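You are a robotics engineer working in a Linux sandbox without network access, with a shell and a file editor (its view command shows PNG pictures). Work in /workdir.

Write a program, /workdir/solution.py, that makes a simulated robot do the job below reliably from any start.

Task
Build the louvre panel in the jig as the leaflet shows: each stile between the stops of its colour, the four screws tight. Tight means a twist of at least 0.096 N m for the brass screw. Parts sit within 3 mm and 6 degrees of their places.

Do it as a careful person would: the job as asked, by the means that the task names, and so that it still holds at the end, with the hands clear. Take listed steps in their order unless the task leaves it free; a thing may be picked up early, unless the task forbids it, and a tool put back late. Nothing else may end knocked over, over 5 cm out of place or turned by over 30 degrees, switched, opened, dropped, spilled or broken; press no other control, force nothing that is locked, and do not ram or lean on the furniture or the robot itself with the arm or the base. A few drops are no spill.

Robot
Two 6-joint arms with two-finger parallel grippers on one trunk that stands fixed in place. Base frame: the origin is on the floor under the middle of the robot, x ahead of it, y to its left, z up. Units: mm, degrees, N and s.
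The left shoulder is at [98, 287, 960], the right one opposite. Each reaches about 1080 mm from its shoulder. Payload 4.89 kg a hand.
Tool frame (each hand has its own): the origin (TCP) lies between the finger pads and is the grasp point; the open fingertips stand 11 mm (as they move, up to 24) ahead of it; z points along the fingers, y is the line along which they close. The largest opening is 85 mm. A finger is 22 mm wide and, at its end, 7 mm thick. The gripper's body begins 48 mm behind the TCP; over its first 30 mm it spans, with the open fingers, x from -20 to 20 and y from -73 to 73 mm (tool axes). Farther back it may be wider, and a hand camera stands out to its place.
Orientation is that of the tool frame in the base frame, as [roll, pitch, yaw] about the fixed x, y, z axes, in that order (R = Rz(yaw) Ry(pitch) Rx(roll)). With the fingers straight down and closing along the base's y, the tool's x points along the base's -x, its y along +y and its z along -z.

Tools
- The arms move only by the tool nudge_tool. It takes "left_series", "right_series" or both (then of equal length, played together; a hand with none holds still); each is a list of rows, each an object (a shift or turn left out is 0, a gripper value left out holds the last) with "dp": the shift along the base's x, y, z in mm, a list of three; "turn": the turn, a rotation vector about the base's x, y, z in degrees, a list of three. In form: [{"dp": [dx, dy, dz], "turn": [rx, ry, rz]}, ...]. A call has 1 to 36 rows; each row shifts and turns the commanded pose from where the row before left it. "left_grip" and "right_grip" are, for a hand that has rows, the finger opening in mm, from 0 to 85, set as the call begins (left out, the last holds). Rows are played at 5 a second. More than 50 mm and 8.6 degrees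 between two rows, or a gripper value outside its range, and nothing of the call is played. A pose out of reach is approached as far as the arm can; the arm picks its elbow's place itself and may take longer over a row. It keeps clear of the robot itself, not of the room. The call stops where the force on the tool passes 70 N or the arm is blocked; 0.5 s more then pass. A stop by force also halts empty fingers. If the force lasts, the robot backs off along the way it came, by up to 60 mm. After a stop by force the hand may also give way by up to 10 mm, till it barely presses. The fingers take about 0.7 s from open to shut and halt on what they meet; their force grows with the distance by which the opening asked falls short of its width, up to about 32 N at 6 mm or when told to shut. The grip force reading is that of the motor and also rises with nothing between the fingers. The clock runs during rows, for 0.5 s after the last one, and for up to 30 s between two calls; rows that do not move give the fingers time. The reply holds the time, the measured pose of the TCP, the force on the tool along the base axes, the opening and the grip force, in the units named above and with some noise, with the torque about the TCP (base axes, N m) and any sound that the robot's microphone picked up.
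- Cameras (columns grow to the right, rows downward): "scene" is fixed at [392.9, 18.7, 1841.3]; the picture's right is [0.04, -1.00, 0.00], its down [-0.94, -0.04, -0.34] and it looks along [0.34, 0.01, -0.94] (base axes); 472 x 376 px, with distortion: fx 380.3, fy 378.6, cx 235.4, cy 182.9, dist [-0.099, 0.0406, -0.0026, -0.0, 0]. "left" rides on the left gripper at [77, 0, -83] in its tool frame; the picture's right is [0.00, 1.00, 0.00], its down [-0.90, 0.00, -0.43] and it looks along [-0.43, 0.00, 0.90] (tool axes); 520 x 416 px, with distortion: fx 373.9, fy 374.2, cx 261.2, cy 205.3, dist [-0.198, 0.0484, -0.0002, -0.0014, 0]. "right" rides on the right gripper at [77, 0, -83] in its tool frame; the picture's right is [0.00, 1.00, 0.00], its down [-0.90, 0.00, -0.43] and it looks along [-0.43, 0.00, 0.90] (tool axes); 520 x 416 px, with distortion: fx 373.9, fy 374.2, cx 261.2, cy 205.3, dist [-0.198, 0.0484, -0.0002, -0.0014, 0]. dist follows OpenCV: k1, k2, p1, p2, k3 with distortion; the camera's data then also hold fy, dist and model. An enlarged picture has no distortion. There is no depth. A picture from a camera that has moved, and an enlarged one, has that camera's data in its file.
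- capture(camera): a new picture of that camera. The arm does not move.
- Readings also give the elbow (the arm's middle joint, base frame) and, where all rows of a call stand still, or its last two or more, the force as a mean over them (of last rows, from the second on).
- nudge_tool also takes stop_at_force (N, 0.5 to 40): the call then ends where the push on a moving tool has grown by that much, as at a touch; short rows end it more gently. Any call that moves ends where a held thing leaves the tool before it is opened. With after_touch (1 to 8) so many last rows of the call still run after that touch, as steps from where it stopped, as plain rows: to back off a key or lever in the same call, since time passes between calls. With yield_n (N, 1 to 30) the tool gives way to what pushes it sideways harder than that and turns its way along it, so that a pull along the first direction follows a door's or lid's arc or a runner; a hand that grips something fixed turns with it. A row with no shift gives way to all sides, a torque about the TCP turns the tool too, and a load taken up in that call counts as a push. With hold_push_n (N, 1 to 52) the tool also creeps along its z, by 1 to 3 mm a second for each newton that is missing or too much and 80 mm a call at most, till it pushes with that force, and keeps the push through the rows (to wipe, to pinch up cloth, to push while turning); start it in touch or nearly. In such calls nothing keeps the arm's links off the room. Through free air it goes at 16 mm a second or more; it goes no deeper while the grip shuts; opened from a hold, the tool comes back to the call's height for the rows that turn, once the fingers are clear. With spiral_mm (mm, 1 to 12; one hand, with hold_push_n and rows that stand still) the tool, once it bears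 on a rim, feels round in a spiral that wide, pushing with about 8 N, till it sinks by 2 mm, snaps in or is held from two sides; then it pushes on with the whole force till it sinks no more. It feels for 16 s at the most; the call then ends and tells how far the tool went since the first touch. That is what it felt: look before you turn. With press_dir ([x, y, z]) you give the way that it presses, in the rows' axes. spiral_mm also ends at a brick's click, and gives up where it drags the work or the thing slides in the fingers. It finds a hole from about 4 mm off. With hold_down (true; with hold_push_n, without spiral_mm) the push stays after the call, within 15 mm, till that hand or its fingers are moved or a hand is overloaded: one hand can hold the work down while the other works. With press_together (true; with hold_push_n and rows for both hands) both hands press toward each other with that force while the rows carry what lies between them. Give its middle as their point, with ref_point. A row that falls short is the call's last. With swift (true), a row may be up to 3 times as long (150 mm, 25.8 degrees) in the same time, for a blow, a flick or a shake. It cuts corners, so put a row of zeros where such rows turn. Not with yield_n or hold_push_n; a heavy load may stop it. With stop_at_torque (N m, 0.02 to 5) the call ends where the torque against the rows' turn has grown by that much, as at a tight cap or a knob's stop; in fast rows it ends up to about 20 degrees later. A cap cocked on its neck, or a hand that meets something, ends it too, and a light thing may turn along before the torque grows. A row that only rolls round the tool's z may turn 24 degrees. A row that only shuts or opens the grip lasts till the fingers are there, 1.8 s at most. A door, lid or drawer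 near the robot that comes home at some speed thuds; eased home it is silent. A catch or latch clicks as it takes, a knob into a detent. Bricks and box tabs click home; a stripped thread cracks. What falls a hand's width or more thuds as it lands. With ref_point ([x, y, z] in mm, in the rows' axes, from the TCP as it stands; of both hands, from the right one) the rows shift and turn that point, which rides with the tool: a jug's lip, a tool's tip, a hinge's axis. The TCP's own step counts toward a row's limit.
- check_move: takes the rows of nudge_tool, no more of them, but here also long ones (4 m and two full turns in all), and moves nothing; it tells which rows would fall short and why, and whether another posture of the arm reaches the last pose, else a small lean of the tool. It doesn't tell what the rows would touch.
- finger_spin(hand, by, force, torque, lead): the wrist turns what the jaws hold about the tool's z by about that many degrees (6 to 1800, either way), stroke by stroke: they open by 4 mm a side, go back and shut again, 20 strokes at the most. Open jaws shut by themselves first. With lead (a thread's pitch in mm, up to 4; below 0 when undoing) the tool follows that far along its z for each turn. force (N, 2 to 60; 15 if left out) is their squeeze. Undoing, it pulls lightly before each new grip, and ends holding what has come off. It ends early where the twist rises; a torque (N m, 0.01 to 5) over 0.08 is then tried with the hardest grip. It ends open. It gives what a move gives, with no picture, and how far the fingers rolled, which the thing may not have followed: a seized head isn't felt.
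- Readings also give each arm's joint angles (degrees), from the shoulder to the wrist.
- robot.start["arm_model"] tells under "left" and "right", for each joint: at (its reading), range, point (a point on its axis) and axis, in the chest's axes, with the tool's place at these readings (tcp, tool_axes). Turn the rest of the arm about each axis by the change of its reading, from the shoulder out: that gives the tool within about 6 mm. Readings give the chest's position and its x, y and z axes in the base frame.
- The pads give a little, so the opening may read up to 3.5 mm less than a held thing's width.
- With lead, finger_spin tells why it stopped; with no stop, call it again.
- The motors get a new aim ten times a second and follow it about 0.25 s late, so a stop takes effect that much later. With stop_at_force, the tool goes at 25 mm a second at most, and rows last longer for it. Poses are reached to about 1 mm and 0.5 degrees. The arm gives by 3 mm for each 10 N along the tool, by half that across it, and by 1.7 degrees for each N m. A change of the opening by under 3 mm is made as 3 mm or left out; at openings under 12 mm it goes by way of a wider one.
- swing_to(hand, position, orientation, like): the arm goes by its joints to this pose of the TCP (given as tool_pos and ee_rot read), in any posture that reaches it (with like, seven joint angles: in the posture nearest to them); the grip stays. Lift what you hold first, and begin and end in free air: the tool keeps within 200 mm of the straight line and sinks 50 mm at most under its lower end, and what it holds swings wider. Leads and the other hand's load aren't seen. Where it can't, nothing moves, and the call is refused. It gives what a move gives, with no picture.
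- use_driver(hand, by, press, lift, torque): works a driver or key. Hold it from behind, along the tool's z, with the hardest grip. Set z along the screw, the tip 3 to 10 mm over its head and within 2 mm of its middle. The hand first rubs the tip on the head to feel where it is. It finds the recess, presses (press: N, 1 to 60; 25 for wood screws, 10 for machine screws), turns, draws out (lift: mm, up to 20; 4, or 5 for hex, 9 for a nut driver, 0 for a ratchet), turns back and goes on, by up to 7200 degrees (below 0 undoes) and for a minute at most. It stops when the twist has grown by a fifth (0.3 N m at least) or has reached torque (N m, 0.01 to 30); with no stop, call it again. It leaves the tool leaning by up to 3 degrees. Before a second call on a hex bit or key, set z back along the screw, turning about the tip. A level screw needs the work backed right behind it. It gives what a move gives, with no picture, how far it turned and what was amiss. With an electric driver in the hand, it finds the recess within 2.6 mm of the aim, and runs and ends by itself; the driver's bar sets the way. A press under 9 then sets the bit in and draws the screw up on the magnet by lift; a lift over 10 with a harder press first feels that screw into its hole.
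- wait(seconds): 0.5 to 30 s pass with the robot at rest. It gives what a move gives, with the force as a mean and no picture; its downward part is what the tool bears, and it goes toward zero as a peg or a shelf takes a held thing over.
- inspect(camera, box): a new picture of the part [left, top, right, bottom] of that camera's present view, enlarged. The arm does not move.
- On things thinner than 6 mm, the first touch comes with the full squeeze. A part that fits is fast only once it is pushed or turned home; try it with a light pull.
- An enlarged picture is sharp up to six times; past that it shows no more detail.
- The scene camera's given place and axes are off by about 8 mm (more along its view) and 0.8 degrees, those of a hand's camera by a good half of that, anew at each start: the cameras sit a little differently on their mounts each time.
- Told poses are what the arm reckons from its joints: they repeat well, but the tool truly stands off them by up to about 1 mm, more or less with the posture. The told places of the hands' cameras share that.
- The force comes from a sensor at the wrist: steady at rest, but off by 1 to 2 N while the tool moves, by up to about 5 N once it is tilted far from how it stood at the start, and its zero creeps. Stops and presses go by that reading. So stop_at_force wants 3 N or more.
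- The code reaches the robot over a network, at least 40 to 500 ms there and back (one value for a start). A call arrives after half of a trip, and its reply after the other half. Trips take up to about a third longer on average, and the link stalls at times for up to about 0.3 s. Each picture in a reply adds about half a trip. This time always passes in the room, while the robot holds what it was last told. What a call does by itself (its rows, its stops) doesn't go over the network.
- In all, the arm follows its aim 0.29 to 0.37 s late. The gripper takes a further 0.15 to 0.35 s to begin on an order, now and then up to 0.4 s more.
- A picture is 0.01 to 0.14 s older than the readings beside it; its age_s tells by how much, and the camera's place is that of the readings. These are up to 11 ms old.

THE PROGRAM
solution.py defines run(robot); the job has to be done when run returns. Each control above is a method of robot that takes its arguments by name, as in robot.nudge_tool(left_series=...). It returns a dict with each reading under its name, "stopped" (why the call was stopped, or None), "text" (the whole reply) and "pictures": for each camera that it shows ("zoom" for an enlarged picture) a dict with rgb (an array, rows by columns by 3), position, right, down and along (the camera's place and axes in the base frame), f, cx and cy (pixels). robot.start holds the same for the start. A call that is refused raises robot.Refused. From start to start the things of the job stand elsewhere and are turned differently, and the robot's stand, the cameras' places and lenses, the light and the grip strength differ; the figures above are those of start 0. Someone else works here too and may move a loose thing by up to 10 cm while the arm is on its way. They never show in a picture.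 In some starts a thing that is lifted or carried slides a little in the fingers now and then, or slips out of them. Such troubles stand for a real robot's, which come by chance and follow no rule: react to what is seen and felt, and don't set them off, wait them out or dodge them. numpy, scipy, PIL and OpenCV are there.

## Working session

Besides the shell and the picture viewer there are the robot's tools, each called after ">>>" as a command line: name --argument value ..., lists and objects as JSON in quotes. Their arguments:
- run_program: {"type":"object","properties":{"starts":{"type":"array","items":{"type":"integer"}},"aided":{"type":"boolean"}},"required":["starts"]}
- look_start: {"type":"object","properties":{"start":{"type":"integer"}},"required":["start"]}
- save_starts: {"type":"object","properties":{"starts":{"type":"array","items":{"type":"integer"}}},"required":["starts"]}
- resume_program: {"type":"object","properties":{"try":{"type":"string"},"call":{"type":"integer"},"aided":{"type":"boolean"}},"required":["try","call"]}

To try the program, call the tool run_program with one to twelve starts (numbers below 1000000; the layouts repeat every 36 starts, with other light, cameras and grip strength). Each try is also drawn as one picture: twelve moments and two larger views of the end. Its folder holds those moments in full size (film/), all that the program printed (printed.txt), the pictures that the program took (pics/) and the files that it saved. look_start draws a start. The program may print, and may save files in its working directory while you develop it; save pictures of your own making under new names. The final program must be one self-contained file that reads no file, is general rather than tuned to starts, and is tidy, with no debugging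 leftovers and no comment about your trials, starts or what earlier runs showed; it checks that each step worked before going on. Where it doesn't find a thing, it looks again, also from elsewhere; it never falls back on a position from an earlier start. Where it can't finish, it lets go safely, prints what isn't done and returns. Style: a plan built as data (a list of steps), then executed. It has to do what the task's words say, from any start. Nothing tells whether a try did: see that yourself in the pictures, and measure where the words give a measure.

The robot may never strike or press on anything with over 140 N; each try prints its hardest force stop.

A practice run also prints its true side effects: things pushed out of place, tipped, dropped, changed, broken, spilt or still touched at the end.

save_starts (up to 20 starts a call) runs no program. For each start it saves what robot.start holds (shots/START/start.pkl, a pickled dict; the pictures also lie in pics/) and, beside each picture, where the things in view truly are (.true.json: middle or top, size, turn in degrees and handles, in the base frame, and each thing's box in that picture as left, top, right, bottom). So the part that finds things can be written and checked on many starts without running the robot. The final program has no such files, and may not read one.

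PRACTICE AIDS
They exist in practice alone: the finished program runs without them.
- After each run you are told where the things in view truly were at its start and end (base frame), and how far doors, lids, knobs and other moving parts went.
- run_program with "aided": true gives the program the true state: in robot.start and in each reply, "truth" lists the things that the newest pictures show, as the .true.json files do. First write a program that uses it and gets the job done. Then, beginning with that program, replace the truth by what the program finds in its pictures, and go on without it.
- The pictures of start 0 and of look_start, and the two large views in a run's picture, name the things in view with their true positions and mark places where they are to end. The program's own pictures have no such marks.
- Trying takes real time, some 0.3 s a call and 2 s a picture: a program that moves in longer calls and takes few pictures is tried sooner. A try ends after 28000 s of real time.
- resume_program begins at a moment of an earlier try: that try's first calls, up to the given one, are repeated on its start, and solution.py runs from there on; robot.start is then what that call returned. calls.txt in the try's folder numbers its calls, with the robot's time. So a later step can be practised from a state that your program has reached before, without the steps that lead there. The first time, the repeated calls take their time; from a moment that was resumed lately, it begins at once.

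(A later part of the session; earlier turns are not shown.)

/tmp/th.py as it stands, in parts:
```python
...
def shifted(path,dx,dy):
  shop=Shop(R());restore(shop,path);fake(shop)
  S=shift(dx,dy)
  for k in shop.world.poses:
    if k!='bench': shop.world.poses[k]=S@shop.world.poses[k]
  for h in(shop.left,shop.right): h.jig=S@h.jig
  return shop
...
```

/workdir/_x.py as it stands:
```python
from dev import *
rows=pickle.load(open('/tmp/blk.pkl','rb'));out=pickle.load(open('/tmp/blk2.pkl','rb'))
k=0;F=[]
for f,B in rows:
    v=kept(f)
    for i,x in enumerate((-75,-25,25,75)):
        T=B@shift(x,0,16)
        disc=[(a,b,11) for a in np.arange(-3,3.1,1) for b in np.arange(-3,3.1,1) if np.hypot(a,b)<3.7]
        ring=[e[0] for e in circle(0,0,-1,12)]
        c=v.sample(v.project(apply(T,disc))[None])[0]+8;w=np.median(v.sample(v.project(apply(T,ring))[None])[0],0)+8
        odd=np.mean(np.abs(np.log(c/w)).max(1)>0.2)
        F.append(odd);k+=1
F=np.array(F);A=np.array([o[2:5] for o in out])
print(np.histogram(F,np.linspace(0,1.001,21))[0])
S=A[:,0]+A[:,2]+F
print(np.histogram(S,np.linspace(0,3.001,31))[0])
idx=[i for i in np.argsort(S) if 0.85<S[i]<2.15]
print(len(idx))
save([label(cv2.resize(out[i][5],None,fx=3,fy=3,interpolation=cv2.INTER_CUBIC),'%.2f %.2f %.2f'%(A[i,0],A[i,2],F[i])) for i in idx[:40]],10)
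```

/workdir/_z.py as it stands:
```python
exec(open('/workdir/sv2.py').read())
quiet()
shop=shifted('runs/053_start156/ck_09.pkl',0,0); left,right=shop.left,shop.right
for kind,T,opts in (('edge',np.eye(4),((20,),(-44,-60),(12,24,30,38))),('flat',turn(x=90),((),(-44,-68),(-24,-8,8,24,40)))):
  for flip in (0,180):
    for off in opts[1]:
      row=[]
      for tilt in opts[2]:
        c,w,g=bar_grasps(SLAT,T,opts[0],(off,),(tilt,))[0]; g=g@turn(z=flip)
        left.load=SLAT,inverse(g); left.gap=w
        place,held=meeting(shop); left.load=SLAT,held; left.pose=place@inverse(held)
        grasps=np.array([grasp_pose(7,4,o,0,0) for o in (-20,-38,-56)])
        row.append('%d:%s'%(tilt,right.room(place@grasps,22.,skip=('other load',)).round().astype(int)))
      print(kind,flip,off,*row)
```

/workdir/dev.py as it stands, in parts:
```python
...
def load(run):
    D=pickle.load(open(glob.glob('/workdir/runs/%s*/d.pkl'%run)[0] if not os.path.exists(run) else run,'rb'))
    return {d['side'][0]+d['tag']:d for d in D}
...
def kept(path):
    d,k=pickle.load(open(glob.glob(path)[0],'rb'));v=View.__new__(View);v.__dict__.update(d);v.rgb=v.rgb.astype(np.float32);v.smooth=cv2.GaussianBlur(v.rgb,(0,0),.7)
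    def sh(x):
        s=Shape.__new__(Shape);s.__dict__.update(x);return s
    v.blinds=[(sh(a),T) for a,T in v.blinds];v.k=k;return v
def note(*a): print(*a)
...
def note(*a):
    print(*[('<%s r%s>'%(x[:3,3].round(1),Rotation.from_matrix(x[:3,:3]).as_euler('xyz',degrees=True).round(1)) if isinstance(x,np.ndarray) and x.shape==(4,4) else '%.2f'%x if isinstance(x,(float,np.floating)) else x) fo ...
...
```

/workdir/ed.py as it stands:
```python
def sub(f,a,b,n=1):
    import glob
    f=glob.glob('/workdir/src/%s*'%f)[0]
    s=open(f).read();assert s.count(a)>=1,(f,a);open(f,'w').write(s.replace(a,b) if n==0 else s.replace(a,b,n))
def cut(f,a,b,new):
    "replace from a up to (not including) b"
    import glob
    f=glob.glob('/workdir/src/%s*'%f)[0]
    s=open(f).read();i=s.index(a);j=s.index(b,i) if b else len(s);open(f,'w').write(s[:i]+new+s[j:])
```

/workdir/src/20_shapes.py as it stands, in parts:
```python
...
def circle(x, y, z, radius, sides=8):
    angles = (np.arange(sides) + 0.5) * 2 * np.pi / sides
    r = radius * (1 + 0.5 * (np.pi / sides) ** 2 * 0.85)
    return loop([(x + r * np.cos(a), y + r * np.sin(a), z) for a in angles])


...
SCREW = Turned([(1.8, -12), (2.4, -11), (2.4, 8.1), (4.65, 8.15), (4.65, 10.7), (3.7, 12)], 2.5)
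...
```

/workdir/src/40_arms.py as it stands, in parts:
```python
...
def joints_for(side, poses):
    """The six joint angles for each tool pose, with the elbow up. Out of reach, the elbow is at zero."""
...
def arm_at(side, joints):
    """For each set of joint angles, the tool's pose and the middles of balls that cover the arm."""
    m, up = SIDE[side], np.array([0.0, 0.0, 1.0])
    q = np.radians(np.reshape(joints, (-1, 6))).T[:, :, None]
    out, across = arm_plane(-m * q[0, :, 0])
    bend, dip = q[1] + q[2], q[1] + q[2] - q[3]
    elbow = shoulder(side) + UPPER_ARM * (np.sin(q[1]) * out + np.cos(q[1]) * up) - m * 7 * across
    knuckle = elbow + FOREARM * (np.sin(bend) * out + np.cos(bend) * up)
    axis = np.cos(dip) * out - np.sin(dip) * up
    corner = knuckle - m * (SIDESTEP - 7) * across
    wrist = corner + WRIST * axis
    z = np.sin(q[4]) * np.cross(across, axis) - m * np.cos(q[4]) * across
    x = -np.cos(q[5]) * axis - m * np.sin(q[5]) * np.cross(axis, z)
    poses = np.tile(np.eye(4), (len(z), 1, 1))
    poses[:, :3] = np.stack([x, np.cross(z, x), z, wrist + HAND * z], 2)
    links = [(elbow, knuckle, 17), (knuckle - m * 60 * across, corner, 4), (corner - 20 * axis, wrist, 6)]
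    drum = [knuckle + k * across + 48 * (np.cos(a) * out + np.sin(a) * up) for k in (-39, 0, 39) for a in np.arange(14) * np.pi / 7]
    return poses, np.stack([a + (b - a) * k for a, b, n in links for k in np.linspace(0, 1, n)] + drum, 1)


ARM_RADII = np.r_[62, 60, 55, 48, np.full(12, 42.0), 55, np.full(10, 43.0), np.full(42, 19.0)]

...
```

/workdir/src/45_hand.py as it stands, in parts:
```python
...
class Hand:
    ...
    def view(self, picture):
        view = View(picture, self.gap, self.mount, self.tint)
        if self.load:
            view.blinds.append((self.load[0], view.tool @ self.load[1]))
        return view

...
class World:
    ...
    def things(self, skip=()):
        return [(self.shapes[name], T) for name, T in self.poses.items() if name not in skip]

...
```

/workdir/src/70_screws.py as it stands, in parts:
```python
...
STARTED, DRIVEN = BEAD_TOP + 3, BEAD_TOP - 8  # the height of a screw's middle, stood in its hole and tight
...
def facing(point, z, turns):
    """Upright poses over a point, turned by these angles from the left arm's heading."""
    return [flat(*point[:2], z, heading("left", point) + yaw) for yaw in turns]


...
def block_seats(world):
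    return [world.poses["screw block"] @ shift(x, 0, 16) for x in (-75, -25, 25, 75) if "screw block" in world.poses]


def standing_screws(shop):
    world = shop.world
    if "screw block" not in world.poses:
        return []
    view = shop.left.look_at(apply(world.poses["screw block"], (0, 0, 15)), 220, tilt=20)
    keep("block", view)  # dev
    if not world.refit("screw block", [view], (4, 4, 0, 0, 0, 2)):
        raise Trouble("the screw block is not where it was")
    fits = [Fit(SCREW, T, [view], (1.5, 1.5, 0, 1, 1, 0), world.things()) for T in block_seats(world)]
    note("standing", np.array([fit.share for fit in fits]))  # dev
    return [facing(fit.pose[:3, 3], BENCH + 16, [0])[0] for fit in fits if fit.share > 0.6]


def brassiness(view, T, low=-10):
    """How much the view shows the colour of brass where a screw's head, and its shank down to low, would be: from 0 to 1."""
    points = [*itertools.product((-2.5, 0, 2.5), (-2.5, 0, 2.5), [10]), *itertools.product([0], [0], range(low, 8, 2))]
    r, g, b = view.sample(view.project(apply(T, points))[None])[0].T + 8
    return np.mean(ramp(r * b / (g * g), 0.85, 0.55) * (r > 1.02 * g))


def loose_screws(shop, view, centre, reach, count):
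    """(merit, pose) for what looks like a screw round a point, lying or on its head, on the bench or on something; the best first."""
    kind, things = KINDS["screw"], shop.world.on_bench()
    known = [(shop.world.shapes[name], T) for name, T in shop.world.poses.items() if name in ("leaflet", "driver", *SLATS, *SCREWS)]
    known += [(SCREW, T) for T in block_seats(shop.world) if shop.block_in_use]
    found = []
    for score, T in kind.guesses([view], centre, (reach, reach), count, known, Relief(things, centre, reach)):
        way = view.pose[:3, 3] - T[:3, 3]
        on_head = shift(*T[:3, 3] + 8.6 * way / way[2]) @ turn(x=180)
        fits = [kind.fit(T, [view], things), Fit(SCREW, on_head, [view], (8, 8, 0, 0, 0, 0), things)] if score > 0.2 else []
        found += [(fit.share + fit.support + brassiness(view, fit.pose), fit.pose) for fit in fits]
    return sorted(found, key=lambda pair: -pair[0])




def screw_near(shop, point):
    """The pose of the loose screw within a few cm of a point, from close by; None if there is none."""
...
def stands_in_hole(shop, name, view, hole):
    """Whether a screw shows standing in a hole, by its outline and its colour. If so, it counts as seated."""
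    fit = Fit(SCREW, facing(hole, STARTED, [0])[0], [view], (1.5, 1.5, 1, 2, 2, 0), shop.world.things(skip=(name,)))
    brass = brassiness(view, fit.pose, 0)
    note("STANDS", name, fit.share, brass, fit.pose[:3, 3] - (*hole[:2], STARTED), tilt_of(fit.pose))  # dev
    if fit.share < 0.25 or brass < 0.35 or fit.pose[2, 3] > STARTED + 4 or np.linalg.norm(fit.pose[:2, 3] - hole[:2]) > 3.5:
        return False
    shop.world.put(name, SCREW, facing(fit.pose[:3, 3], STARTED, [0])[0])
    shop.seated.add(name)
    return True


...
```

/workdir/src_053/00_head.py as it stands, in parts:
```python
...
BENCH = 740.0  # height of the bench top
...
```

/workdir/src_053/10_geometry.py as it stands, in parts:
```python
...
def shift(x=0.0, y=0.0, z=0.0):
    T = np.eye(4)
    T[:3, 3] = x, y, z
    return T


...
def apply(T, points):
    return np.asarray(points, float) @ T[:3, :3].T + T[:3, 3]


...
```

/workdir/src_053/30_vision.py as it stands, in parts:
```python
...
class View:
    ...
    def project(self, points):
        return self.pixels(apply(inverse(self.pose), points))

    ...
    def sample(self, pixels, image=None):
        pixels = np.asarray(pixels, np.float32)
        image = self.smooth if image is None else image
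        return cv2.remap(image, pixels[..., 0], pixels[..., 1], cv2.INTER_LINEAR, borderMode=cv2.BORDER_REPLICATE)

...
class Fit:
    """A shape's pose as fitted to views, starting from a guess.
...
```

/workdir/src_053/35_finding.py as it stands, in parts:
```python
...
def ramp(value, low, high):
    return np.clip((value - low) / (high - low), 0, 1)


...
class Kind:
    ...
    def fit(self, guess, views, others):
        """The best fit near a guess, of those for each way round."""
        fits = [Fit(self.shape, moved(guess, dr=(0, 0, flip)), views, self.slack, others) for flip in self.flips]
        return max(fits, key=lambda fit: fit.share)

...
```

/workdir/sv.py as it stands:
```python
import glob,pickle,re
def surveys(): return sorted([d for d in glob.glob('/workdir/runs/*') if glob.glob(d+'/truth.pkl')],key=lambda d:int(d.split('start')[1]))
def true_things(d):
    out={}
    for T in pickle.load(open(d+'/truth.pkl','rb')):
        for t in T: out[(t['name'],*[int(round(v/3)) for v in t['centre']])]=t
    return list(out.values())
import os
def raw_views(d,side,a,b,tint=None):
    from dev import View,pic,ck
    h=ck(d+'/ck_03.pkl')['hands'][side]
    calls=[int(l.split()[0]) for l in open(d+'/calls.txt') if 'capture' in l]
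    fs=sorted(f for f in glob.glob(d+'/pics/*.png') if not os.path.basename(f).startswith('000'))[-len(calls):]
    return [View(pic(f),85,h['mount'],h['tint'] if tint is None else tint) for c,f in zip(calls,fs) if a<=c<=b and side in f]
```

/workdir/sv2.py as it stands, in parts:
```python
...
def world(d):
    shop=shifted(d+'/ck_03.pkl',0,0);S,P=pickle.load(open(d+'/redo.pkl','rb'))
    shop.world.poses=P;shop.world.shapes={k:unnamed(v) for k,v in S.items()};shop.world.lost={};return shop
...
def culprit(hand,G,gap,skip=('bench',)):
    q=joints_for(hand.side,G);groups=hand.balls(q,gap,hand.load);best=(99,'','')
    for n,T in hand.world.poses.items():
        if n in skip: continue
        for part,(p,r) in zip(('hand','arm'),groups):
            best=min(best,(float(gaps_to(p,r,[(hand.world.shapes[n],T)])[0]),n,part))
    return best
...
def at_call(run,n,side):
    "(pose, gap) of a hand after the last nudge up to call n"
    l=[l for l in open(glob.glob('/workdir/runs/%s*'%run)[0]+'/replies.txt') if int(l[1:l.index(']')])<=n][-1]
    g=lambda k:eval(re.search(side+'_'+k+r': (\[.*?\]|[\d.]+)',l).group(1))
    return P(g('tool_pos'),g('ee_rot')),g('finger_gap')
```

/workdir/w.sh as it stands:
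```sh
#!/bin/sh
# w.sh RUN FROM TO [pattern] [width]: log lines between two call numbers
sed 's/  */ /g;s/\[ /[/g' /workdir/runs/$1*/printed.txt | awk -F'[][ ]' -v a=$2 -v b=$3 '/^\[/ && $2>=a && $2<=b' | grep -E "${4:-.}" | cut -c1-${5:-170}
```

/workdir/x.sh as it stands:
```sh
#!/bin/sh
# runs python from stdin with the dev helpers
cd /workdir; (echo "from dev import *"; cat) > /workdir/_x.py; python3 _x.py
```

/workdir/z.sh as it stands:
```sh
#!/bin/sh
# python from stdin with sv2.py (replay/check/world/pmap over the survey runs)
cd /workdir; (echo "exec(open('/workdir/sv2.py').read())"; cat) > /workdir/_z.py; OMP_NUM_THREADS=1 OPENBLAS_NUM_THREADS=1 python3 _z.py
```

```bash
cd /workdir && cat src/45_hand.py
```

```text
# ---------------------------------------------------------------- a hand and its camera

NO_WAY = 100.0  # the price of a pose that the hand cannot take


class Trouble(Exception):
    """Something did not go as planned; the step looks again and tries anew."""


class NoWay(Trouble):
    """A hand finds no free way to a pose, and so has not moved."""


class Hand:
    def __init__(self, robot, side, world):
        self.robot, self.side, self.world = robot, side, world
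        self.other = None
        self.mount = np.eye(4)  # how far the camera is off its told place
        self.tint = np.ones(3)  # the gains that take out its colour cast
        self.jig = None  # the jig's pose as this hand sees it
        self.held = None  # the name of what the hand holds
        self.load = None  # its shape, and its pose in the tool frame
        self.random = np.random.default_rng(0)
        self.read(robot.start)
        self.aim = self.pose  # the commanded pose

    def read(self, reply):
        self.pose = shift(*reply[f"{self.side}_tool_pos"])
        self.pose[:3, :3] = Rotation.from_euler("xyz", reply[f"{self.side}_ee_rot"], degrees=True).as_matrix()
        self.gap = float(reply[f"{self.side}_finger_gap"])
        self.force = np.array(reply.get(f"{self.side}_mean force", reply[f"{self.side}_ft_force"]), float)
        self.torque = np.array(reply[f"{self.side}_torque"], float)
        self.reply = reply

    # ---- moving

    def play(self, poses, grip=None, **options):
        """Runs through these poses, one a row. Tells whether a force stopped it."""
        for first in range(0, len(poses), 36):
            rows = []
            for T in poses[first:first + 36]:
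                dp, dr = difference(self.aim, T)
                rows.append({"dp": dp.tolist(), "turn": dr.tolist()})
                self.aim = T
            if grip is not None:
                options[f"{self.side}_grip"] = float(grip)
            self.read(self.robot.nudge_tool(**{f"{self.side}_series": rows}, **options))
            stopped = self.reply["stopped"]
            if stopped or "hold_push_n" in options or distance(self.aim, self.pose)[0] > 12:
                self.aim = self.pose
            [note("LEANT", key, self.pose) for key in self.reply if "leant" in key]  # dev
            if "left the tool" in str(stopped):
                self.rest(1.0)
            self.mind_load()
            if stopped:
                return True
        return False

    def line(self, goal, step=30.0, **options):
        return self.play(between(self.aim, goal, step, 6.0), **options)

    def feel(self, goal, force, step=4.0, **options):
        """Goes slowly toward the goal. Tells whether it met something."""
        return self.line(goal, step, stop_at_force=force, **options)

    def rest(self, seconds=0.5):
        self.read(self.robot.wait(seconds=seconds))
        self.mind_load()

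    def mind_load(self):
        """Raises Trouble if the fingers have shut on nothing where they held something."""
        if self.held and self.gap < 2.5:
            name, self.world.lost[self.held] = self.held, self.pose @ self.load[1]
            self.held = self.load = None
            raise Trouble(f"the {name} has slipped out of the {self.side} hand")

    def grip(self, opening):
        self.play([self.aim] * 3, opening)

    def release(self, opening):
        self.grip(opening)
        self.held = self.load = None

    def settle(self, goal):
        """The arm takes aims in steps of 1 mm and 0.5 degrees. Goes to the step nearest to the goal."""
        for _ in range(3):
            dp, dr = difference(self.pose, goal)
            dp, dr = np.round(dp) * (np.abs(dp) > 0.62), np.round(2 * dr) / 2 * (np.abs(dr) > 0.32)
            if not dp.any() and not dr.any():
                break
            if self.line(moved(self.aim, dp, dr), 5):
                raise Trouble(f"the {self.side} hand met something")

    def slide(self, dp, force, step=4.0):
        """Goes slowly by whole millimetres. Tells whether it met something."""
        return self.feel(moved(self.aim, np.round(dp)), force, step)

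    # ---- planning

    def balls(self, joints, gap, load):
        poses, arm = arm_at(self.side, joints)
        hand = hand_balls(gap)
        if load is not None:
            hand = np.vstack([hand, np.c_[apply(load[1], load[0].skin), np.zeros(len(load[0].skin))]])
        return (spread_out(poses, hand[:, :3]), hand[:, 3]), (arm, ARM_RADII)

    def room_at(self, joints, gap=None, load=None, skip=(), floor=0.0):
        """The least gap to anything at each set of joint angles; far below zero if out of reach."""
        room, gap = np.full(len(joints), -99.0), self.gap if gap is None else gap
        rows = np.all((joints > JOINT_LOW) & (joints < joint_high(gap)), 1)
        if not rows.any():
            return room
        things = self.world.things(skip)
        if self.other.load and not {"other hand", "other load"} & set(skip):
            things.append((self.other.load[0], self.other.pose @ self.other.load[1]))
        groups = self.balls(joints[rows], gap, load)
        room[rows] = np.min([gaps_to(points, radii, things, floor) for points, radii in groups], 0)
        if "other hand" not in skip:
            theirs = self.other.balls(joints_for(self.other.side, self.other.pose), self.other.gap, None)
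            for (points, radii), (spots, sizes) in itertools.product(groups, theirs):
                big, large = radii > 10, sizes > 10
                apart = np.linalg.norm(points[:, big, None] - spots[:, None, large], axis=3)
                room[rows] = np.minimum(room[rows], (apart - radii[big, None] - sizes[large]).min((1, 2)) - 5)
        return room

    def room(self, poses, gap=None, load=None, skip=(), floor=0.0):
        return self.room_at(joints_for(self.side, poses), gap, load, skip, floor)

    def price(self, poses, gap, skip=(), rise=60.0, floor=0.0):
        """What speaks against each pose: little room at it or above it, or an arm at full stretch."""
        skip = (*skip, "other hand")
        room = np.minimum(*(self.room(shift(z=z) @ poses, gap, None, skip, floor) for z in (0, rise)))
        stretch = np.maximum(25 - joints_for(self.side, poses)[:, 2], 0) / 4
        return stretch + 4 * np.clip(2 - room, 0, 3) + 0.3 * np.clip(8 - room, 0, 6) + NO_WAY * (room < -0.5)

    def route(self, goal, gap):
        """Joint angles along a free way to the goal. If need be, trees of waypoints grow from both ends until they meet."""
        start, end = joints_for(self.side, [self.aim, goal])
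        start = np.clip(start, JOINT_LOW + 0.1, joint_high(gap) - 0.1)
        ends, margin = self.room_at(np.array([start, end]), gap, self.load), 14.0

        def straight(a, b):
            return np.linspace(a, b, int(sweep_of(b - a)) + 2)

        def advance(a, b):
            """The last spot that keeps the margin on the straight way from a to b; b itself if all of them do."""
            way = straight(a, b)
            need = np.min([room - 1 + 1.5 * sweep_of(way - spot) for spot, room in zip((start, end), ends)], 0)
            blocked = self.room_at(way, gap, self.load) < np.minimum(need, margin)
            return way[max(blocked.argmax() - 2, 0)] if blocked.any() else b

        def shortened(stops):
            skip = next((k for k in range(len(stops) - 1, 1, -1) if advance(stops[0], stops[k]) is stops[k]), 1)
            way = straight(stops[0], stops[skip])
            return way if skip == len(stops) - 1 else np.vstack([way, shortened(stops[skip:])])

        if advance(start, end) is end:
            return straight(start, end)
        trees = [[start]], [[end]]
        for attempt in range(300 if ends[1] > -3 else 0):
            wild, margin = min(1.0, attempt / 60), 14.0 if attempt < 120 else 8.0
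            share = self.random.choice([0.0, 0.5, 1.0, self.random.random()])
            base = arm_at(self.side, start + share * (end - start))[0][0]
            lift = [-self.random.uniform(0, 30 + 220 * wild), self.random.normal(0, 90 * wild),
                    self.random.uniform(20, 70 + 130 * wild)]
            via = joints_for(self.side, moved(base, lift, self.random.normal(0, 12 * wild, 3)))[0]
            for tree in trees:
                branch = min(tree, key=lambda stops: sweep_of(via - stops[-1]) + 4 * len(stops))
                tree.append([*branch, advance(branch[-1], via)])
            ahead, behind = trees[0][-1], trees[1][-1][::-1]
            if advance(ahead[-1], behind[0]) is behind[0]:
                return shortened(ahead + behind)
        raise NoWay(f"no free way for the {self.side} hand")

    def travel(self, goal, grip=None):
        """Goes to the goal by a free way, easing in and out."""
        if distance(self.aim, self.pose)[0] > 2.5:
            self.aim = self.pose
        if grip is not None and grip < self.gap - 3:
            self.grip(grip)
        gap = self.gap if grip is None else grip
        if max(distance(self.aim, goal)) < 0.1 and abs(gap - self.gap) < 3:
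            return
        start, joints = self.aim, self.route(goal, gap)
        poses = arm_at(self.side, joints)[0]
        step, angle = (32.0, 6.0) if self.load else (42.0, 7.5)
        moves = np.array([distance(a, b) for a, b in zip(poses, poses[1:])]) / [step, angle]
        narrow = self.room_at(joints[1:], gap, self.load) < 13
        run = np.r_[0, np.cumsum(moves.max(1) * (1 + narrow) + 1e-6)]
        speeds = np.r_[0.35, 0.7, np.ones(max(0, int(np.ceil(run[-1] - 2.1)))), 0.7, 0.35]
        marks = np.cumsum(speeds) * run[-1] / speeds.sum()
        rows = arm_at(self.side, np.stack([np.interp(marks, run, q) for q in joints.T], 1))[0]
        rows = between(self.aim, rows[0], 45, 8) + list(rows[1:-1]) + [goal]
        if self.play(rows, grip) or distance(self.pose, goal)[0] > 5:
            reached = np.argmin([sum(distance(self.pose, T)) for T in rows])
            self.aim, back = self.pose, [start, *rows][reached::-1][:4]
            self.play(between(self.aim, back[0], 30, 6) + back[1:])
            raise Trouble(f"the {self.side} hand was held up on its way")

    def travel_to_any(self, goals, grip=None):
        """Goes to the first of these poses that a free way leads to."""
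        for goal in goals:
            with contextlib.suppress(NoWay):
                return self.travel(goal, grip)
        raise NoWay(f"the {self.side} hand finds no place to go to")

    # ---- looking

    def view(self, picture):
        view = View(picture, self.gap, self.mount, self.tint)
        if self.load:
            view.blinds.append((self.load[0], view.tool @ self.load[1]))
        return view

    def look(self):
        self.rest()
        return self.view(self.robot.capture(camera=self.side)["pictures"][self.side])

    def lookouts(self, target, far, yaw, tilt, turns):
        """Free tool poses that put the target in the picture's clear part, those nearest the wish first."""
        options, clear = [], unit([0.42 if self.load else 0.0, -0.08, 1])
        for dy, dt, scale in itertools.product(turns, (0, 8, 16, 26, 36, 46, -12, -24, -36), (1.0, 0.85, 1.2, 1.5)):
            camera = turn(z=yaw + dy) @ turn(y=25.48 - tilt - dt) @ FINGERS_DOWN @ LENS
            camera[:3, 3] = target - camera[:3, :3] @ clear * far * scale
            cost = abs((dy + 90) % 180 - 90) / 3 + abs(yaw + dy) / 30 + abs(dt) + 60 * abs(scale - 1)
            options.append((cost + 40 * (dt < 0) + 25 * (dt > 40 or scale > 1.3), camera @ inverse(LENS)))
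        poses = np.array([T for _, T in sorted(options, key=lambda option: option[0])])
        return poses[self.room(poses, 85.0, self.load) > 14]

    def look_at(self, target, far, yaw=0.0, tilt=20.0, turns=(0, -20, 20, -40, 40), grip=85.0, patch=()):
        """A view of the target, in which nothing known hides those points of the patch round it that show from above."""
        points, things = np.reshape(patch, (-1, 3)) + target, self.world.things()
        points = points[~hidden(np.add(target, (0, 0, 1e4)), points, things, 0.0)]
        poses = (T for T in self.lookouts(np.asarray(target, float), far, yaw, tilt, turns)
                 if not hidden((T @ LENS)[:3, 3], points, things, 0.0).any())
        self.travel_to_any(itertools.islice(poses, 0, 25, 5), None if self.load else grip)
        return self.look()


class World:
    """Where the things are, as far as is known."""

    def __init__(self):
        self.shapes, self.poses = {}, {}
        self.lost = {}  # where things were last seen that have fallen or are not found
        self.snags = []  # the tool poses at which a thing could not be taken
        self.put("bench", Shape([], [[(560, 1500), (-900, 900), (BENCH - 50, BENCH)]]), np.eye(4))

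    def put(self, name, shape, T):
        self.shapes[name], self.poses[name] = shape, T

    def drop(self, name):
        self.poses.pop(name, None)

    def refit(self, name, views, slack):
        """Brings a thing's pose up to date. Tells whether it is still about where it was."""
        shape = self.shapes[name]
        fit = Fit(shape, self.poses[name], views, slack, self.things(skip=(name,)))
        note("refit", name, fit.share, fit.support, fit.pose, np.r_[difference(self.poses[name], fit.pose)])  # dev
        if fit.share < 0.55 or (fit.share < 0.8 and fit.support < 0.35):
            return False
        self.poses[name] = fit.pose
        for floor in (BENCH, PLATE):
            z = floor - shape.low[:, 2].min()
            if abs(fit.pose[2, 3] - z) < 2.5 and tilt_of(fit.pose) < 1.0 and shape.size[2] > 12:
                self.poses[name] = flat(*fit.pose[:2, 3], z, yaw_of(fit.pose))
        return True

    def qualms(self, poses):
        """What speaks against each tool pose for being like one that has failed."""
        offs = [inverse(snag) @ poses for snag in self.snags]
        return sum(8 * (np.linalg.norm(off[:, :3, 3], axis=1) < 15) * (1 + (np.trace(off, 0, 1, 2) > 3.95)) for off in offs)

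    def things(self, skip=()):
        return [(self.shapes[name], T) for name, T in self.poses.items() if name not in skip]

    def on_bench(self):
        """The things whose true shapes are known."""
        return self.things(skip=("bench", "leaflet", "wall", "tools"))
```

```bash
cd /workdir && cat > /tmp/blk4.py <<'E'
rows=pickle.load(open('/tmp/blk.pkl','rb'));out=pickle.load(open('/tmp/blk2.pkl','rb'))
def brass2(view,T,low=0):
    points = [*itertools.product((-2.5, 0, 2.5), (-2.5, 0, 2.5), [10]), *itertools.product([0], [0], range(low, 8, 2))]
    r, g, b = view.sample(view.project(apply(T, points))[None])[0].T + 8
    return np.average(ramp(r * b / (g * g), 0.85, 0.55) * (r > 1.02 * g),weights=1.1-ramp(g,170,220))
F=[];Bs=[]
for f,B in rows:
    v=kept(f)
    for i,x in enumerate((-75,-25,25,75)):
        T=B@shift(x,0,16)
        disc=[(a,b,11) for a in np.arange(-3,3.1,1) for b in np.arange(-3,3.1,1) if np.hypot(a,b)<3.7]
        ring=[e[0] for e in circle(0,0,-1,12)]
        c=v.sample(v.project(apply(T,disc))[None])[0]+8;w=np.median(v.sample(v.project(apply(T,ring))[None])[0],0)+8
        F.append(np.mean(np.abs(np.log(c/w)).max(1)>0.2));Bs.append((brassiness(v,T,0),brass2(v,T)))
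F=np.array(F)>.45;Bs=np.array(Bs)
for k in (0,1): print(np.sort(Bs[F,k])[:14],np.sort(Bs[~F,k])[-8:])
E
./x.sh < /tmp/blk4.py; grep -n "def ramp" -A4 src/*.py; grep -n "def circle" -A6 src/*.py
```

```text
[0.22 0.28 0.29 0.3  0.3  0.33 0.49 0.61 0.62 0.62 0.63 0.64 0.65 0.67] [0.29 0.29 0.31 0.32 0.32 0.33 0.35 0.38]
[0.26 0.31 0.32 0.33 0.35 0.43 0.51 0.61 0.62 0.62 0.63 0.64 0.65 0.67] [0.36 0.37 0.38 0.38 0.4  0.41 0.44 0.46]
src/35_finding.py:5:def ramp(value, low, high):
src/35_finding.py-6-    return np.clip((value - low) / (high - low), 0, 1)
src/35_finding.py-7-
src/35_finding.py-8-
src/35_finding.py-9-def tint_from(view, jig):
src/20_shapes.py:100:def circle(x, y, z, radius, sides=8):
src/20_shapes.py-101-    angles = (np.arange(sides) + 0.5) * 2 * np.pi / sides
src/20_shapes.py-102-    r = radius * (1 + 0.5 * (np.pi / sides) ** 2 * 0.85)
src/20_shapes.py-103-    return loop([(x + r * np.cos(a), y + r * np.sin(a), z) for a in angles])
src/20_shapes.py-104-
src/20_shapes.py-105-
src/20_shapes.py-106-def box_edges(xs, ys, zs):
```

```bash
cd /workdir && python3 - <<'E'
from ed import *
sub('70','''def standing_screws(shop):''','''def covers_block(view, T):
    """How much of the place of a screw's head looks unlike the block's wood round it: from 0 to 1."""
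    head = [(x, y, 11) for x in range(-3, 4) for y in range(-3, 4) if np.hypot(x, y) < 3.7]
    head, wood = (view.sample(view.project(apply(T, points))[None])[0] + 8 for points in (head, [a for a, _ in circle(0, 0, -1, 12)]))
    return np.mean(np.abs(np.log(head / np.median(wood, 0))).max(1) > 0.2)


def standing_screws(shop):''')
sub('70','''    fits = [Fit(SCREW, T, [view], (1.5, 1.5, 0, 1, 1, 0), world.things()) for T in block_seats(world)]
    note("standing", np.array([fit.share for fit in fits]))  # dev
    return [facing(fit.pose[:3, 3], BENCH + 16, [0])[0] for fit in fits if fit.share > 0.6]
''','''    note("standing", np.array([covers_block(view, T) for T in block_seats(world)]))  # dev
    return [facing(T[:3, 3], BENCH + 16, [0])[0] for T in block_seats(world) if covers_block(view, T) > 0.45]
''')
sub('70','''    if fit.share < 0.25 or brass < 0.35 or fit.pose[2, 3] > STARTED + 4 or np.linalg.norm(fit.pose[:2, 3] - hole[:2]) > 3.5:
''','''    shows = fit.share > 0.2 and brass > 0.15 and fit.share + brass > 0.75
    if not shows or fit.pose[2, 3] > STARTED + 4 or np.linalg.norm(fit.pose[:2, 3] - hole[:2]) > 3.5:
''')
sub('70','''    return sorted(found, key=lambda pair: -pair[0])




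''','''    return sorted(found, key=lambda pair: -pair[0])


''')
sub('45','''        if fit.share < 0.55 or (fit.share < 0.8 and fit.support < 0.35):
''','''        brass = shape is SCREW and fit.share > 0.3 and brassiness(views[0], fit.pose, 0) > 0.6  # in dim light, a screw's edges fade
        if not brass and (fit.share < 0.55 or (fit.share < 0.8 and fit.support < 0.35)):
''')
E
./w.sh 057_start203 604 660 '' 170 | grep -v '^\s*$'; echo; ./w.sh 057_start207 668 735 '' 170 | grep -v '^\s*$'; cat sv2.py | sed -n 1,200p | grep -n "def " 
```

```text
[605 1102] TROUBLE stand screw 3 in its hole the screw 3 has slipped out of the left hand None None
[611 1110] STANDS screw 3 0.30 0.00 [0.6 1.24 -0. ] 0.39
[611 1110] hole 1.00 0.31 [0.34 -0.87 0. ]
[620 1122] found driver <[895.6 542.3 965.9] r[0.4 -0. 35.9]>
[620 1122] tool block 0.91 <[860.3 518.8 740. ] r[0. 0. 35.6]>
[620 1122] found comb <[727.1 294.2 740. ] r[-0. -0. 93.7]>
[620 1122] found screw block <[925.2 314.1 740. ] r[-0. 0. 85.9]>
[623 1131] lying
[626 1137] loose [2.95 939. 170. 743. ] [2.33 864. 405. 743. ] [1.71 940. 170. 752. ] [0.93 869. 400. 752. ]
[629 1144] lying [2.86 938. 170. 743. ] [1.15 943. 164. 752. ] [1.04 935. 170. 752. ]
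[629 1144] grasp screw 3 6.62 9.00 19.00 <[-17.5 0. 24.1] r[180. 31. 180.]>
[634 1162] refit screw 3 1.00 0.99 <[938.4 170.6 743.3] r[-2.2 83. 120. ]> [0.49 0.51 0.02 0.03 -0.05 0.43]
[638 1168] LEANT the left forearm leant on something, up to 22 N <[927.6 188.5 764.7] r[-179.4 -51.8 -58.4]>
[639 1170] LEANT the left forearm leant on something, up to 22 N <[927.6 187.7 765.2] r[-178.9 -51.9 -58.9]>
[639 1170] gripped 8.70 [0.6 0.7 -1. ] [0.9 -1.22 1.65 0.3 -0.29 -0.25]
[640 1171] LEANT the left forearm leant on something, up to 14 N <[926.9 188.8 775.5] r[-179.4 -51.8 -58.5]>
[645 1184] load 8.70 0.89 0.76 [-0.12 0.31 -0.39 0.99 -0.21 0. ]
[645 1184] hole 1.00 0.37 [0.63 0.46 0. ]
[647 1188] screw down 0 0 [-0.1 -0.1 -0.8] [0.27 0.36 0.03 0.04 -0.23 0.18]
[651 1193] STANDS screw 3 0.92 0.94 [0.32 0.35 0.16] 0.21
[652 1194] DONE 17 stand screw 3 in its hole tries 1 cpu 43.05
[655 1198] hole 1.00 0.34 [1.88 -0.75 -0. ]
[658 1202] loose [2.78 859. 404. 743. ] [0.58 865. 397. 752. ] [0.01 783. 102. 755. ] [0. 784. 105. 764.]

[668 1177] straightened [-0.7 0.3 0.4] [-21.33 0.81 0.63 0. -0.1 -0. ]
[674 1188] refit screw block 0.99 0.96 <[890.6 242.1 740. ] r[-0. -0. 75.8]> [0.02 -0.15 0. -0. -0. -0. ]
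[674 1188] standing [0.31 0.11 0.3 0.29]
[677 1191] loose [2.7 953. 391. 743. ] [0.9 956. 383. 752. ] [0.01 773. 55. 764. ] [0.01 771. 51. 755. ]
[680 1195] lying [2.98 953. 392. 743. ] [1.8 949. 392. 752. ] [1.28 934. 391. 743. ]
[680 1195] grasp screw 4 100.00
[680 1195] grasp screw 4 12.53 24.00 34.00 <[-22.9 2.7 2.8] r[-96.2 -3.3 -117.8]>
[684 1204] refit screw 4 0.89 0.71 <[952.4 391. 743.4] r[1.3 83. 180. ]> [-0.48 -0.58 0.06 -0.05 0. -0.37]
[687 1208] LEANT the left forearm leant on something, up to 15 N <[952.4 387.9 773.4] r[179.9 -27.9 88.9]>
[688 1210] LEANT the left forearm leant on something, up to 15 N <[952.1 388.4 765.6] r[-179.9 -27.9 88.9]>
[689 1212] gripped 24.40 [-0.02 -0.94 0.63] [-0.21 -0.23 -0.17 0.06 0. 0.21]
[694 1226] set down screw 4 [0. -0.1 -0.6] <[838.1 409.6 743.4] r[0.5 82.7 -89.8]>
[699 1232] lying [2.73 838. 409. 744. ] [0.83 831. 417. 752. ]
[699 1232] grasp screw 4 1.04 9.00 19.00 <[-15.2 0. 26.3] r[180. 23. 180.]>
[703 1240] refit screw 4 1.00 0.98 <[837.3 409. 743.6] r[0.2 83. -90. ]> [-0.91 -0.49 0.06 -0. 0.05 0.41]
[707 1247] gripped 8.80 [0.9 -1.84 -1.34] [0.28 0.26 -0.31 0.2 0.13 -0.2 ]
[712 1255] hole 1.00 0.37 [1.08 -1.64 -0. ]
[716 1262] load 8.80 1.00 1.00 [-0.05 -0.27 -0.21 -1.06 -0.87 -0.01]
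[716 1262] hole 1.00 0.41 [0.33 0.72 0. ]
[719 1268] screw down 0 0 [0.3 -0.3 0.6] [0.39 -0.63 1.43 -0.1 -0.12 -0.01]
[723 1272] STANDS screw 4 0.96 0.99 [1.3 -0.25 0.72] 0.54
[724 1273] DONE 18 stand screw 4 in its hole tries 0 cpu 40.49
[727 1278] refit driver 0.32 0.25 <[769.5 473.1 966.3] r[-0.2 -0.2 -155.3]> [-2.25 1.06 0.01 -0.02 -0.06 3.5 ]
[728 1278] TROUBLE tighten screw 1 the electric driver is not where it was None None
5:def pic(path):
7:def replay(d,quiet=True):
25:def check(d):
36:def world(d):
39:def pmap(f,items):
42:def built(d):
50:def quiet():
53:def by(n): return [d for d in surveys() if d.endswith('start%d'%n)][0]
54:def culprit(hand,G,gap,skip=('bench',)):
62:def P(p,r):
64:def at_call(run,n,side):
```

```bash
cd /workdir && sed -n 52,75p sv2.py; sed -n 1,54p src/40_arms.py; grep -n "^\[638\]" runs/057_start203/replies.txt | cut -c1-900; grep -n "^\[687\]" runs/057_start207/replies.txt | cut -c1-900; ./w.sh 057_start207 727 760 'found driver|tool block|refit driver' 170;  ./w.sh 057_start207 1 100 'found driver|tool block|refit driver' 170
./z.sh <<'E'
for run,ckn,n,gap in (('057_start203',18,638,19),('057_start207',18,687,34)):
    s=shifted('runs/%s/ck_%02d.pkl'%(run,ckn),0,0)
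    G=at_call(run,n,'left')
    print(run,G if not isinstance(G,np.ndarray) else G[:3,3], joints_for('left',G if isinstance(G,np.ndarray) else G[0]))
    print(culprit(s.left,G if isinstance(G,np.ndarray) else G[0],gap))
E
```

```text
    note=keep=lambda *a,**k:None
def by(n): return [d for d in surveys() if d.endswith('start%d'%n)][0]
def culprit(hand,G,gap,skip=('bench',)):
    q=joints_for(hand.side,G);groups=hand.balls(q,gap,hand.load);best=(99,'','')
    for n,T in hand.world.poses.items():
        if n in skip: continue
        for part,(p,r) in zip(('hand','arm'),groups):
            best=min(best,(float(gaps_to(p,r,[(hand.world.shapes[n],T)])[0]),n,part))
    return best
import re
def P(p,r):
    T=shift(*p);T[:3,:3]=Rotation.from_euler('xyz',r,degrees=True).as_matrix();return T
def at_call(run,n,side):
    "(pose, gap) of a hand after the last nudge up to call n"
    l=[l for l in open(glob.glob('/workdir/runs/%s*'%run)[0]+'/replies.txt') if int(l[1:l.index(']')])<=n][-1]
    g=lambda k:eval(re.search(side+'_'+k+r': (\[.*?\]|[\d.]+)',l).group(1))
    return P(g('tool_pos'),g('ee_rot')),g('finger_gap')


# ---------------------------------------------------------------- reach and clearance

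SIDE = {"left": 1, "right": -1}
UPPER_ARM, FOREARM, SIDESTEP, WRIST, HAND = 425.0, 392.0, 134.1, 100.0, 242.1
JOINT_LOW = np.array([-160, -85, 9, -60, 25, -171])  # the joints' ranges, less a margin


def joint_high(gap):
    """The ranges' other ends. The wider the fingers are open, the sooner they meet the forearm."""
    return np.array([160, 105, 150, 200, 157 - gap / 7, 171])


def shoulder(side):
    return np.array([60.0, 420.0 * SIDE[side], 960.0])


def heading(side, point):
    """The direction in which an arm reaches out to a point."""
    return np.degrees(np.arctan2(*(point[:2] - shoulder(side)[:2])[::-1]))


def joints_for(side, poses):
    """The six joint angles for each tool pose, with the elbow up. Out of reach, the elbow is at zero."""
    m, poses = SIDE[side], np.reshape(poses, (-1, 4, 4))
    z = poses[:, :3, 2]
    wrist = poses[:, :3, 3] - HAND * z - shoulder(side)
    radius = np.maximum(np.hypot(wrist[:, 0], wrist[:, 1]), SIDESTEP)
    bearing = np.arctan2(wrist[:, 1], wrist[:, 0]) + m * np.arcsin(SIDESTEP / radius)
    out, across = arm_plane(bearing)
    axis = np.cross(z, across)
    axis /= np.maximum(np.linalg.norm(axis, axis=1, keepdims=True), 1e-9)
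    ahead, up = np.sum((wrist - WRIST * axis) * out, 1), (wrist - WRIST * axis)[:, 2]
    elbow = np.arccos(np.clip((ahead ** 2 + up ** 2 - UPPER_ARM ** 2 - FOREARM ** 2) / (2 * UPPER_ARM * FOREARM), -1, 1))
    lift = np.arctan2(ahead, up) - np.arctan2(FOREARM * np.sin(elbow), UPPER_ARM + FOREARM * np.cos(elbow))
    dip = np.arctan2(-axis[:, 2], np.sum(axis * out, 1))
    swing = np.pi / 2 + m * np.arcsin(np.clip(np.sum(z * across, 1), -1, 1))
    roll = -m * np.arctan2(np.sum(poses[:, :3, 1] * axis, 1), -np.sum(poses[:, :3, 0] * axis, 1))
    return np.degrees(np.stack([-m * bearing, lift, elbow, lift + elbow - dip, swing, roll], 1))


def sweep_of(change):
    """A measure of how far these changes of the joint angles move the hand."""
    return np.abs(change * [1, 1, 1, 0.5, 0.5, 0.3]).max(-1)


def arm_plane(bearing):
    c, s = np.cos(bearing), np.sin(bearing)
    return np.stack([c, s, 0 * c], 1), np.stack([-s, c, 0 * c], 1)


def arm_at(side, joints):
    """For each set of joint angles, the tool's pose and the middles of balls that cover the arm."""
413:[638] {'left_series': 7, 'stop_at_force': 3.0} | clock: 1168.0 ; left_tool_pos: [927.6, 188.5, 764.7] ; left_ee_rot: [-179.4, -51.8, -58.4] ; left_ft_force: [0.2, 0.5, -2.1] ; left_torque: [-0.27, -0.17, -0.03] ; left_finger_gap: 18.3 ; left_gripper_force: 0.0 ; left_joint angles: [-4.8, 65.9, 0.0, 67.7, 163.9, 45.8, 129.6] ; left_elbow: [447.0, 445.1, 1133.0] ; right_tool_pos: [519.0, -399.9, 1080.0] ; right_ee_rot: [179.9, -0.2, -179.9] ; right_ft_force: [0.5, -0.6, 1.6] ; right_torque: [0.11, 0.07, -0.03] ; right_finger_gap: 85.3 ; right_gripper_force: 0.0 ; right_joint angles: [-14.4, -6.2, 0.0, 105.0, 98.6, 90.0, -14.5] ; right_elbow: [17.2, -402.1, 1382.9] ; left joints allow a turn about the tool's z of: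 [300.0, -40.0] ; the left forearm leant on something, up to 22 N ; chest position: [-0.9, -0.4, 960.0] ; chest axes: [[1.0, 0.0, 0.0008], [0.0, 1.0, 0.0003], [-0.0008, -0.0003
450:[687] {'left_series': 7, 'stop_at_force': 6.0} | clock: 1208.1 ; left_tool_pos: [952.4, 387.9, 773.4] ; left_ee_rot: [179.9, -27.9, 88.9] ; left_ft_force: [0.3, -1.0, -1.1] ; left_torque: [0.22, 0.06, 0.08] ; left_finger_gap: 34.0 ; left_gripper_force: 0.1 ; left_joint angles: [0.7, 74.5, 0.0, 28.3, 103.1, 117.8, -90.5] ; left_elbow: [468.9, 408.2, 1073.0] ; right_tool_pos: [519.9, -399.9, 1080.4] ; right_ee_rot: [-179.8, 0.3, -180.0] ; right_ft_force: [0.0, 0.4, 0.6] ; right_torque: [-0.06, 0.03, -0.01] ; right_finger_gap: 85.2 ; right_gripper_force: 0.0 ; right_joint angles: [-14.3, -6.5, 0.0, 105.3, 99.2, 90.1, -14.3] ; right_elbow: [15.1, -400.9, 1382.0] ; left joints allow a turn about the tool's z of: [80.0, -260.0] ; the left forearm leant on something, up to 15 N ; chest position: [-0.4, -0.3, 960.1] ; chest axes: [[1.0, 0.0, 0.0004], [0.0, 1.0, 0.0004], [-0.0004, -0.0004, 1.
[727 1278] refit driver 0.32 0.25 <[769.5 473.1 966.3] r[-0.2 -0.2 -155.3]> [-2.25 1.06 0.01 -0.02 -0.06 3.5 ]
[740 1292] found driver <[766. 476.3 966.6] r[-1.5 -0.8 33.7]>
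[740 1292] tool block 0.88 <[732.4 458.3 740. ] r[0. 0. 21.2]>
[743 1300] refit driver 0.99 0.97 <[765.8 476.9 966.3] r[-1.8 -0.9 33.6]> [-0.23 0.55 -0.24 -0.22 -0.33 -0.13]
[743 1300] refit tool block 0.93 0.39 <[732.4 458.3 740. ] r[0. 0. 21.1]> [-0.02 0.05 0. -0. -0. -0.15]
[747 1305] refit driver 1.00 1.00 <[766.1 477.3 966.4] r[-1.8 -1. 33.6]> [0.26 0.42 0.07 0.03 -0.04 0.04]
[57 90] found driver <[771.8 472. 966. ] r[0.3 -0. 21. ]>
[57 90] tool block 0.78 <[731.9 458.3 740. ] r[0. 0. 21.1]>
057_start203 (array([[  0.32,  -0.85,   0.42, 927.6 ],
       [ -0.53,  -0.53,  -0.66, 188.5 ],
       [  0.79,  -0.01,  -0.62, 764.7 ],
       [  0.  ,   0.  ,   0.  ,   1.  ]]), 18.3) [[ -4.76  65.77  67.91 164.17  45.86 129.74]]
(2.9740428924560547, 'tool block', 'arm')
057_start207 (array([[  0.02,   1.  ,   0.01, 952.4 ],
       [  0.88,  -0.02,   0.47, 387.9 ],
       [  0.47,   0.  ,  -0.88, 773.4 ],
       [  0.  ,   0.  ,   0.  ,   1.  ]]), 34.0) [[  0.72  74.43  28.43 103.17 117.9  -90.48]]
(1.0708045959472656, 'driver', 'arm')
```

```bash
cd /workdir && (./z.sh < sim_b.py > /tmp/simb_before.txt 2>&1; python3 - <<'E'
from ed import *
sub('40','''    drum = [knuckle + k * across + 48 * (np.cos(a) * out + np.sin(a) * up) for k in (-39, 0, 39) for a in np.arange(14) * np.pi / 7]
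''','''    drum = [knuckle + 20 * k * across + (49 if abs(k) == 2 else 46) * (np.cos(a) * out + np.sin(a) * up)
            for k in range(-2, 3) for a in (np.arange(16) + k / 2) * np.pi / 8]
''')
sub('40','np.full(42, 19.0)','np.full(80, 20.0)')
E
./z.sh < sim_b.py > /tmp/simb_after.txt 2>&1); cat sim_b.py; paste -d'\n' /tmp/simb_before.txt /tmp/simb_after.txt | uniq -u | cut -c1-200
```

```text
LY=pickle.load(open('/workdir/lying.pkl','rb'))
def sim(d):
    quiet();out=[]
    for T in LY[d[-2:]]:
        shop=built(d);hand=shop.left;W=shop.world;log=[T[:2,3].round().tolist(),round(np.degrees(np.arctan2(T[1,2],T[0,2])))]
        hand.look=lambda:None;W.refit=lambda *a:True;hand.rest=lambda *a:None;hand.force=np.zeros(3)
        def grip(o):
            hand.gap=9 if o==0 else o
        hand.grip=grip
        global note
        note=lambda *a:log.append((round(a[2],1),*a[3:5])) if a[0]=='grasp' and a[2] not in(14,100) else None
        try:
            look_down_at(shop,T[:3,3],170)
            place=apply(hand.jig,(-95,70,44));seats=facing(place,STARTED,range(-45,46,15))
            options = [((60 - tilt) / 4, *lying_grasp(0, -tilt)[1:]) for tilt in (60, 56, 52, 48)]
            for k in range(5):
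                W.put('screw 4',SCREW,T)
                c=choose_grasp(hand,'screw 4',options,seats,30.)
                if c: take(hand,'screw 4',c,0,30.,True);log.append('TAKEN');hand.travel(above(seats[3],21)@inverse(hand.load[1]));break
                p=lay_handy(shop,'screw 4');T=W.lost['screw 4'].copy();T[2,3]=Relief(W.on_bench(),p,10)(p)+3.4;look_down_at(shop,p,170)
                log.append((apply(inverse(hand.jig),p)[:2].round().astype(int).tolist(),round(np.degrees(np.arctan2(T[1,2],T[0,2])))))
        except Trouble as t: log.append(str(t))
        out.append(log)
    return d[-2:],out
for r in pmap(sim,[d for d in surveys() if len(LY.get(d[-2:],()))]):
    for o in r[1]: print(r[0],*[str(x).replace('np.float64','') for x in o])
36 [849.0, 411.0] 78 ((0.9), 9.0, 19.0) ([80, 310], -105) ((1.3), 9.0, 19.0) TAKEN
36 [849.0, 411.0] 78 ((0.8), 9.0, 19.0) ([60, 400], -75) ((1.8), 9.0, 19.0) TAKEN
39 [867.0, 453.0] 69 ((7.2), 24.0, 34.0) ([121, 250], -45) ((1.1), 9.0, 19.0) ([161, 460], -105) ((0.9), 9.0, 19.0) TAKEN
39 [867.0, 453.0] 69 ((7.4), 24.0, 34.0) ([161, 250], -90) ((2.6), 9.0, 19.0) ([161, 460], -105) ((0.9), 9.0, 19.0) TAKEN
41 [849.0, 381.0] 132 ((5.5), 18.0, 28.0) ([81, 280], 45) ((2.3), 9.0, 19.0) ([81, 460], -90) ((1.0), 9.0, 19.0) TAKEN
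41 [849.0, 381.0] 132 ((5.5), 18.0, 28.0) ([101, 280], 45) ((9.5), 9.0, 19.0) ([81, 460], -90) ((1.0), 9.0, 19.0) TAKEN
41 [885.0, 300.0] -34 ((6.6), 24.0, 34.0) ([61, 400], -75) ((1.5), 9.0, 19.0) TAKEN
41 [885.0, 300.0] -34 ((1.7), 9.0, 19.0) ([141, 370], -105) ((2.0), 9.0, 19.0) TAKEN
45 [873.0, 93.0] -169 ((3.0), 24.0, 34.0) ([-120, 490], -120) ((1.2), 9.0, 19.0) TAKEN
45 [873.0, 93.0] -169 ((3.0), 24.0, 34.0) ([-120, 460], -120) ((3.4), 9.0, 19.0) TAKEN
53 [926.0, 392.0] 140 ((3.8), 9.0, 19.0) ([119, 431], -120) ((2.4), 9.0, 19.0) TAKEN
53 [926.0, 392.0] 140 ((3.8), 9.0, 19.0) ([119, 431], -105) ((2.2), 9.0, 19.0) TAKEN
53 [950.0, 20.0] -148 ((5.5), 9.0, 19.0) ([79, 401], -90) ((2.1), 9.0, 19.0) TAKEN
53 [950.0, 20.0] -148 ((6.1), 9.0, 19.0) ([79, 401], -90) ((2.1), 9.0, 19.0) TAKEN
54 [969.0, 478.0] -45 ((2.2), 9.0, 19.0) ([182, 309], -105) ((2.1), 9.0, 19.0) TAKEN
54 [969.0, 478.0] -45 ((2.5), 9.0, 19.0) ([181, 249], 90) ((8.0), 9.0, 19.0) TAKEN
56 [1035.0, 273.0] -23 ((13.4), 24.0, 34.0) ([59, 281], -60) ((6.1), 24.0, 34.0) ([58, 401], -105) ((2.7), 9.0, 19.0) TAKEN
56 [1035.0, 273.0] -23 ((13.4), 24.0, 34.0) ([59, 281], -60) ((6.2), 24.0, 34.0) ([58, 371], -105) ((2.6), 9.0, 19.0) TAKEN
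61 [930.0, 544.0] 168 ((13.2), 24.0, 34.0) ([61, 219], 45) ((0.0), 9.0, 19.0) ([81, 309], -105) ((1.4), 9.0, 19.0) TAKEN
61 [930.0, 544.0] 168 ((13.2), 24.0, 34.0) ([61, 219], 45) ((0.8), 9.0, 19.0) ([81, 339], -105) ((1.2), 9.0, 19.0) TAKEN
63 [954.0, 394.0] 179 ((0.7), 9.0, 19.0) ([178, 371], -105) ((2.3), 9.0, 19.0) TAKEN
63 [954.0, 394.0] 179 ((1.8), 9.0, 19.0) ([178, 341], -105) ((3.3), 9.0, 19.0) TAKEN
69 [1021.0, 277.0] -63 ((10.2), 24.0, 34.0) ([-101, 430], -60) ((5.1), 9.0, 19.0) TAKEN
69 [1021.0, 277.0] -63 ((10.5), 24.0, 34.0) ([-101, 430], -60) ((5.1), 9.0, 19.0) TAKEN
69 [927.0, 95.0] -143 ((3.5), 24.0, 34.0) ([39, 190], -150) ((3.3), 9.0, 14.0) ([-81, 430], -75) ((2.6), 9.0, 19.0) TAKEN
69 [927.0, 95.0] -143 ((3.5), 24.0, 34.0) ([39, 190], 165) ((0.4), 9.0, 19.0) ([-81, 430], -75) ((2.6), 9.0, 19.0) TAKEN
70 [869.0, 481.0] 34 ((3.2), 9.0, 19.0) ([79, 340], -90) ((2.6), 9.0, 19.0) TAKEN
70 [869.0, 481.0] 34 ((4.7), 9.0, 19.0) ([79, 340], -90) ((2.6), 9.0, 19.0) TAKEN
70 [840.0, 242.0] -2 ((3.4), 24.0, 34.0) ([99, 340], -105) ((1.7), 9.0, 19.0) TAKEN
70 [840.0, 242.0] -2 ((4.2), 24.0, 34.0) ([79, 340], -90) ((2.6), 9.0, 19.0) TAKEN
71 [955.0, 306.0] 24 ((9.7), 24.0, 34.0) ([180, 310], -120) ((2.3), 9.0, 19.0) TAKEN
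71 [955.0, 306.0] 24 ((4.0), 18.0, 28.0) ([-60, 190], 30) ((2.6), 9.0, 19.0) TAKEN
```

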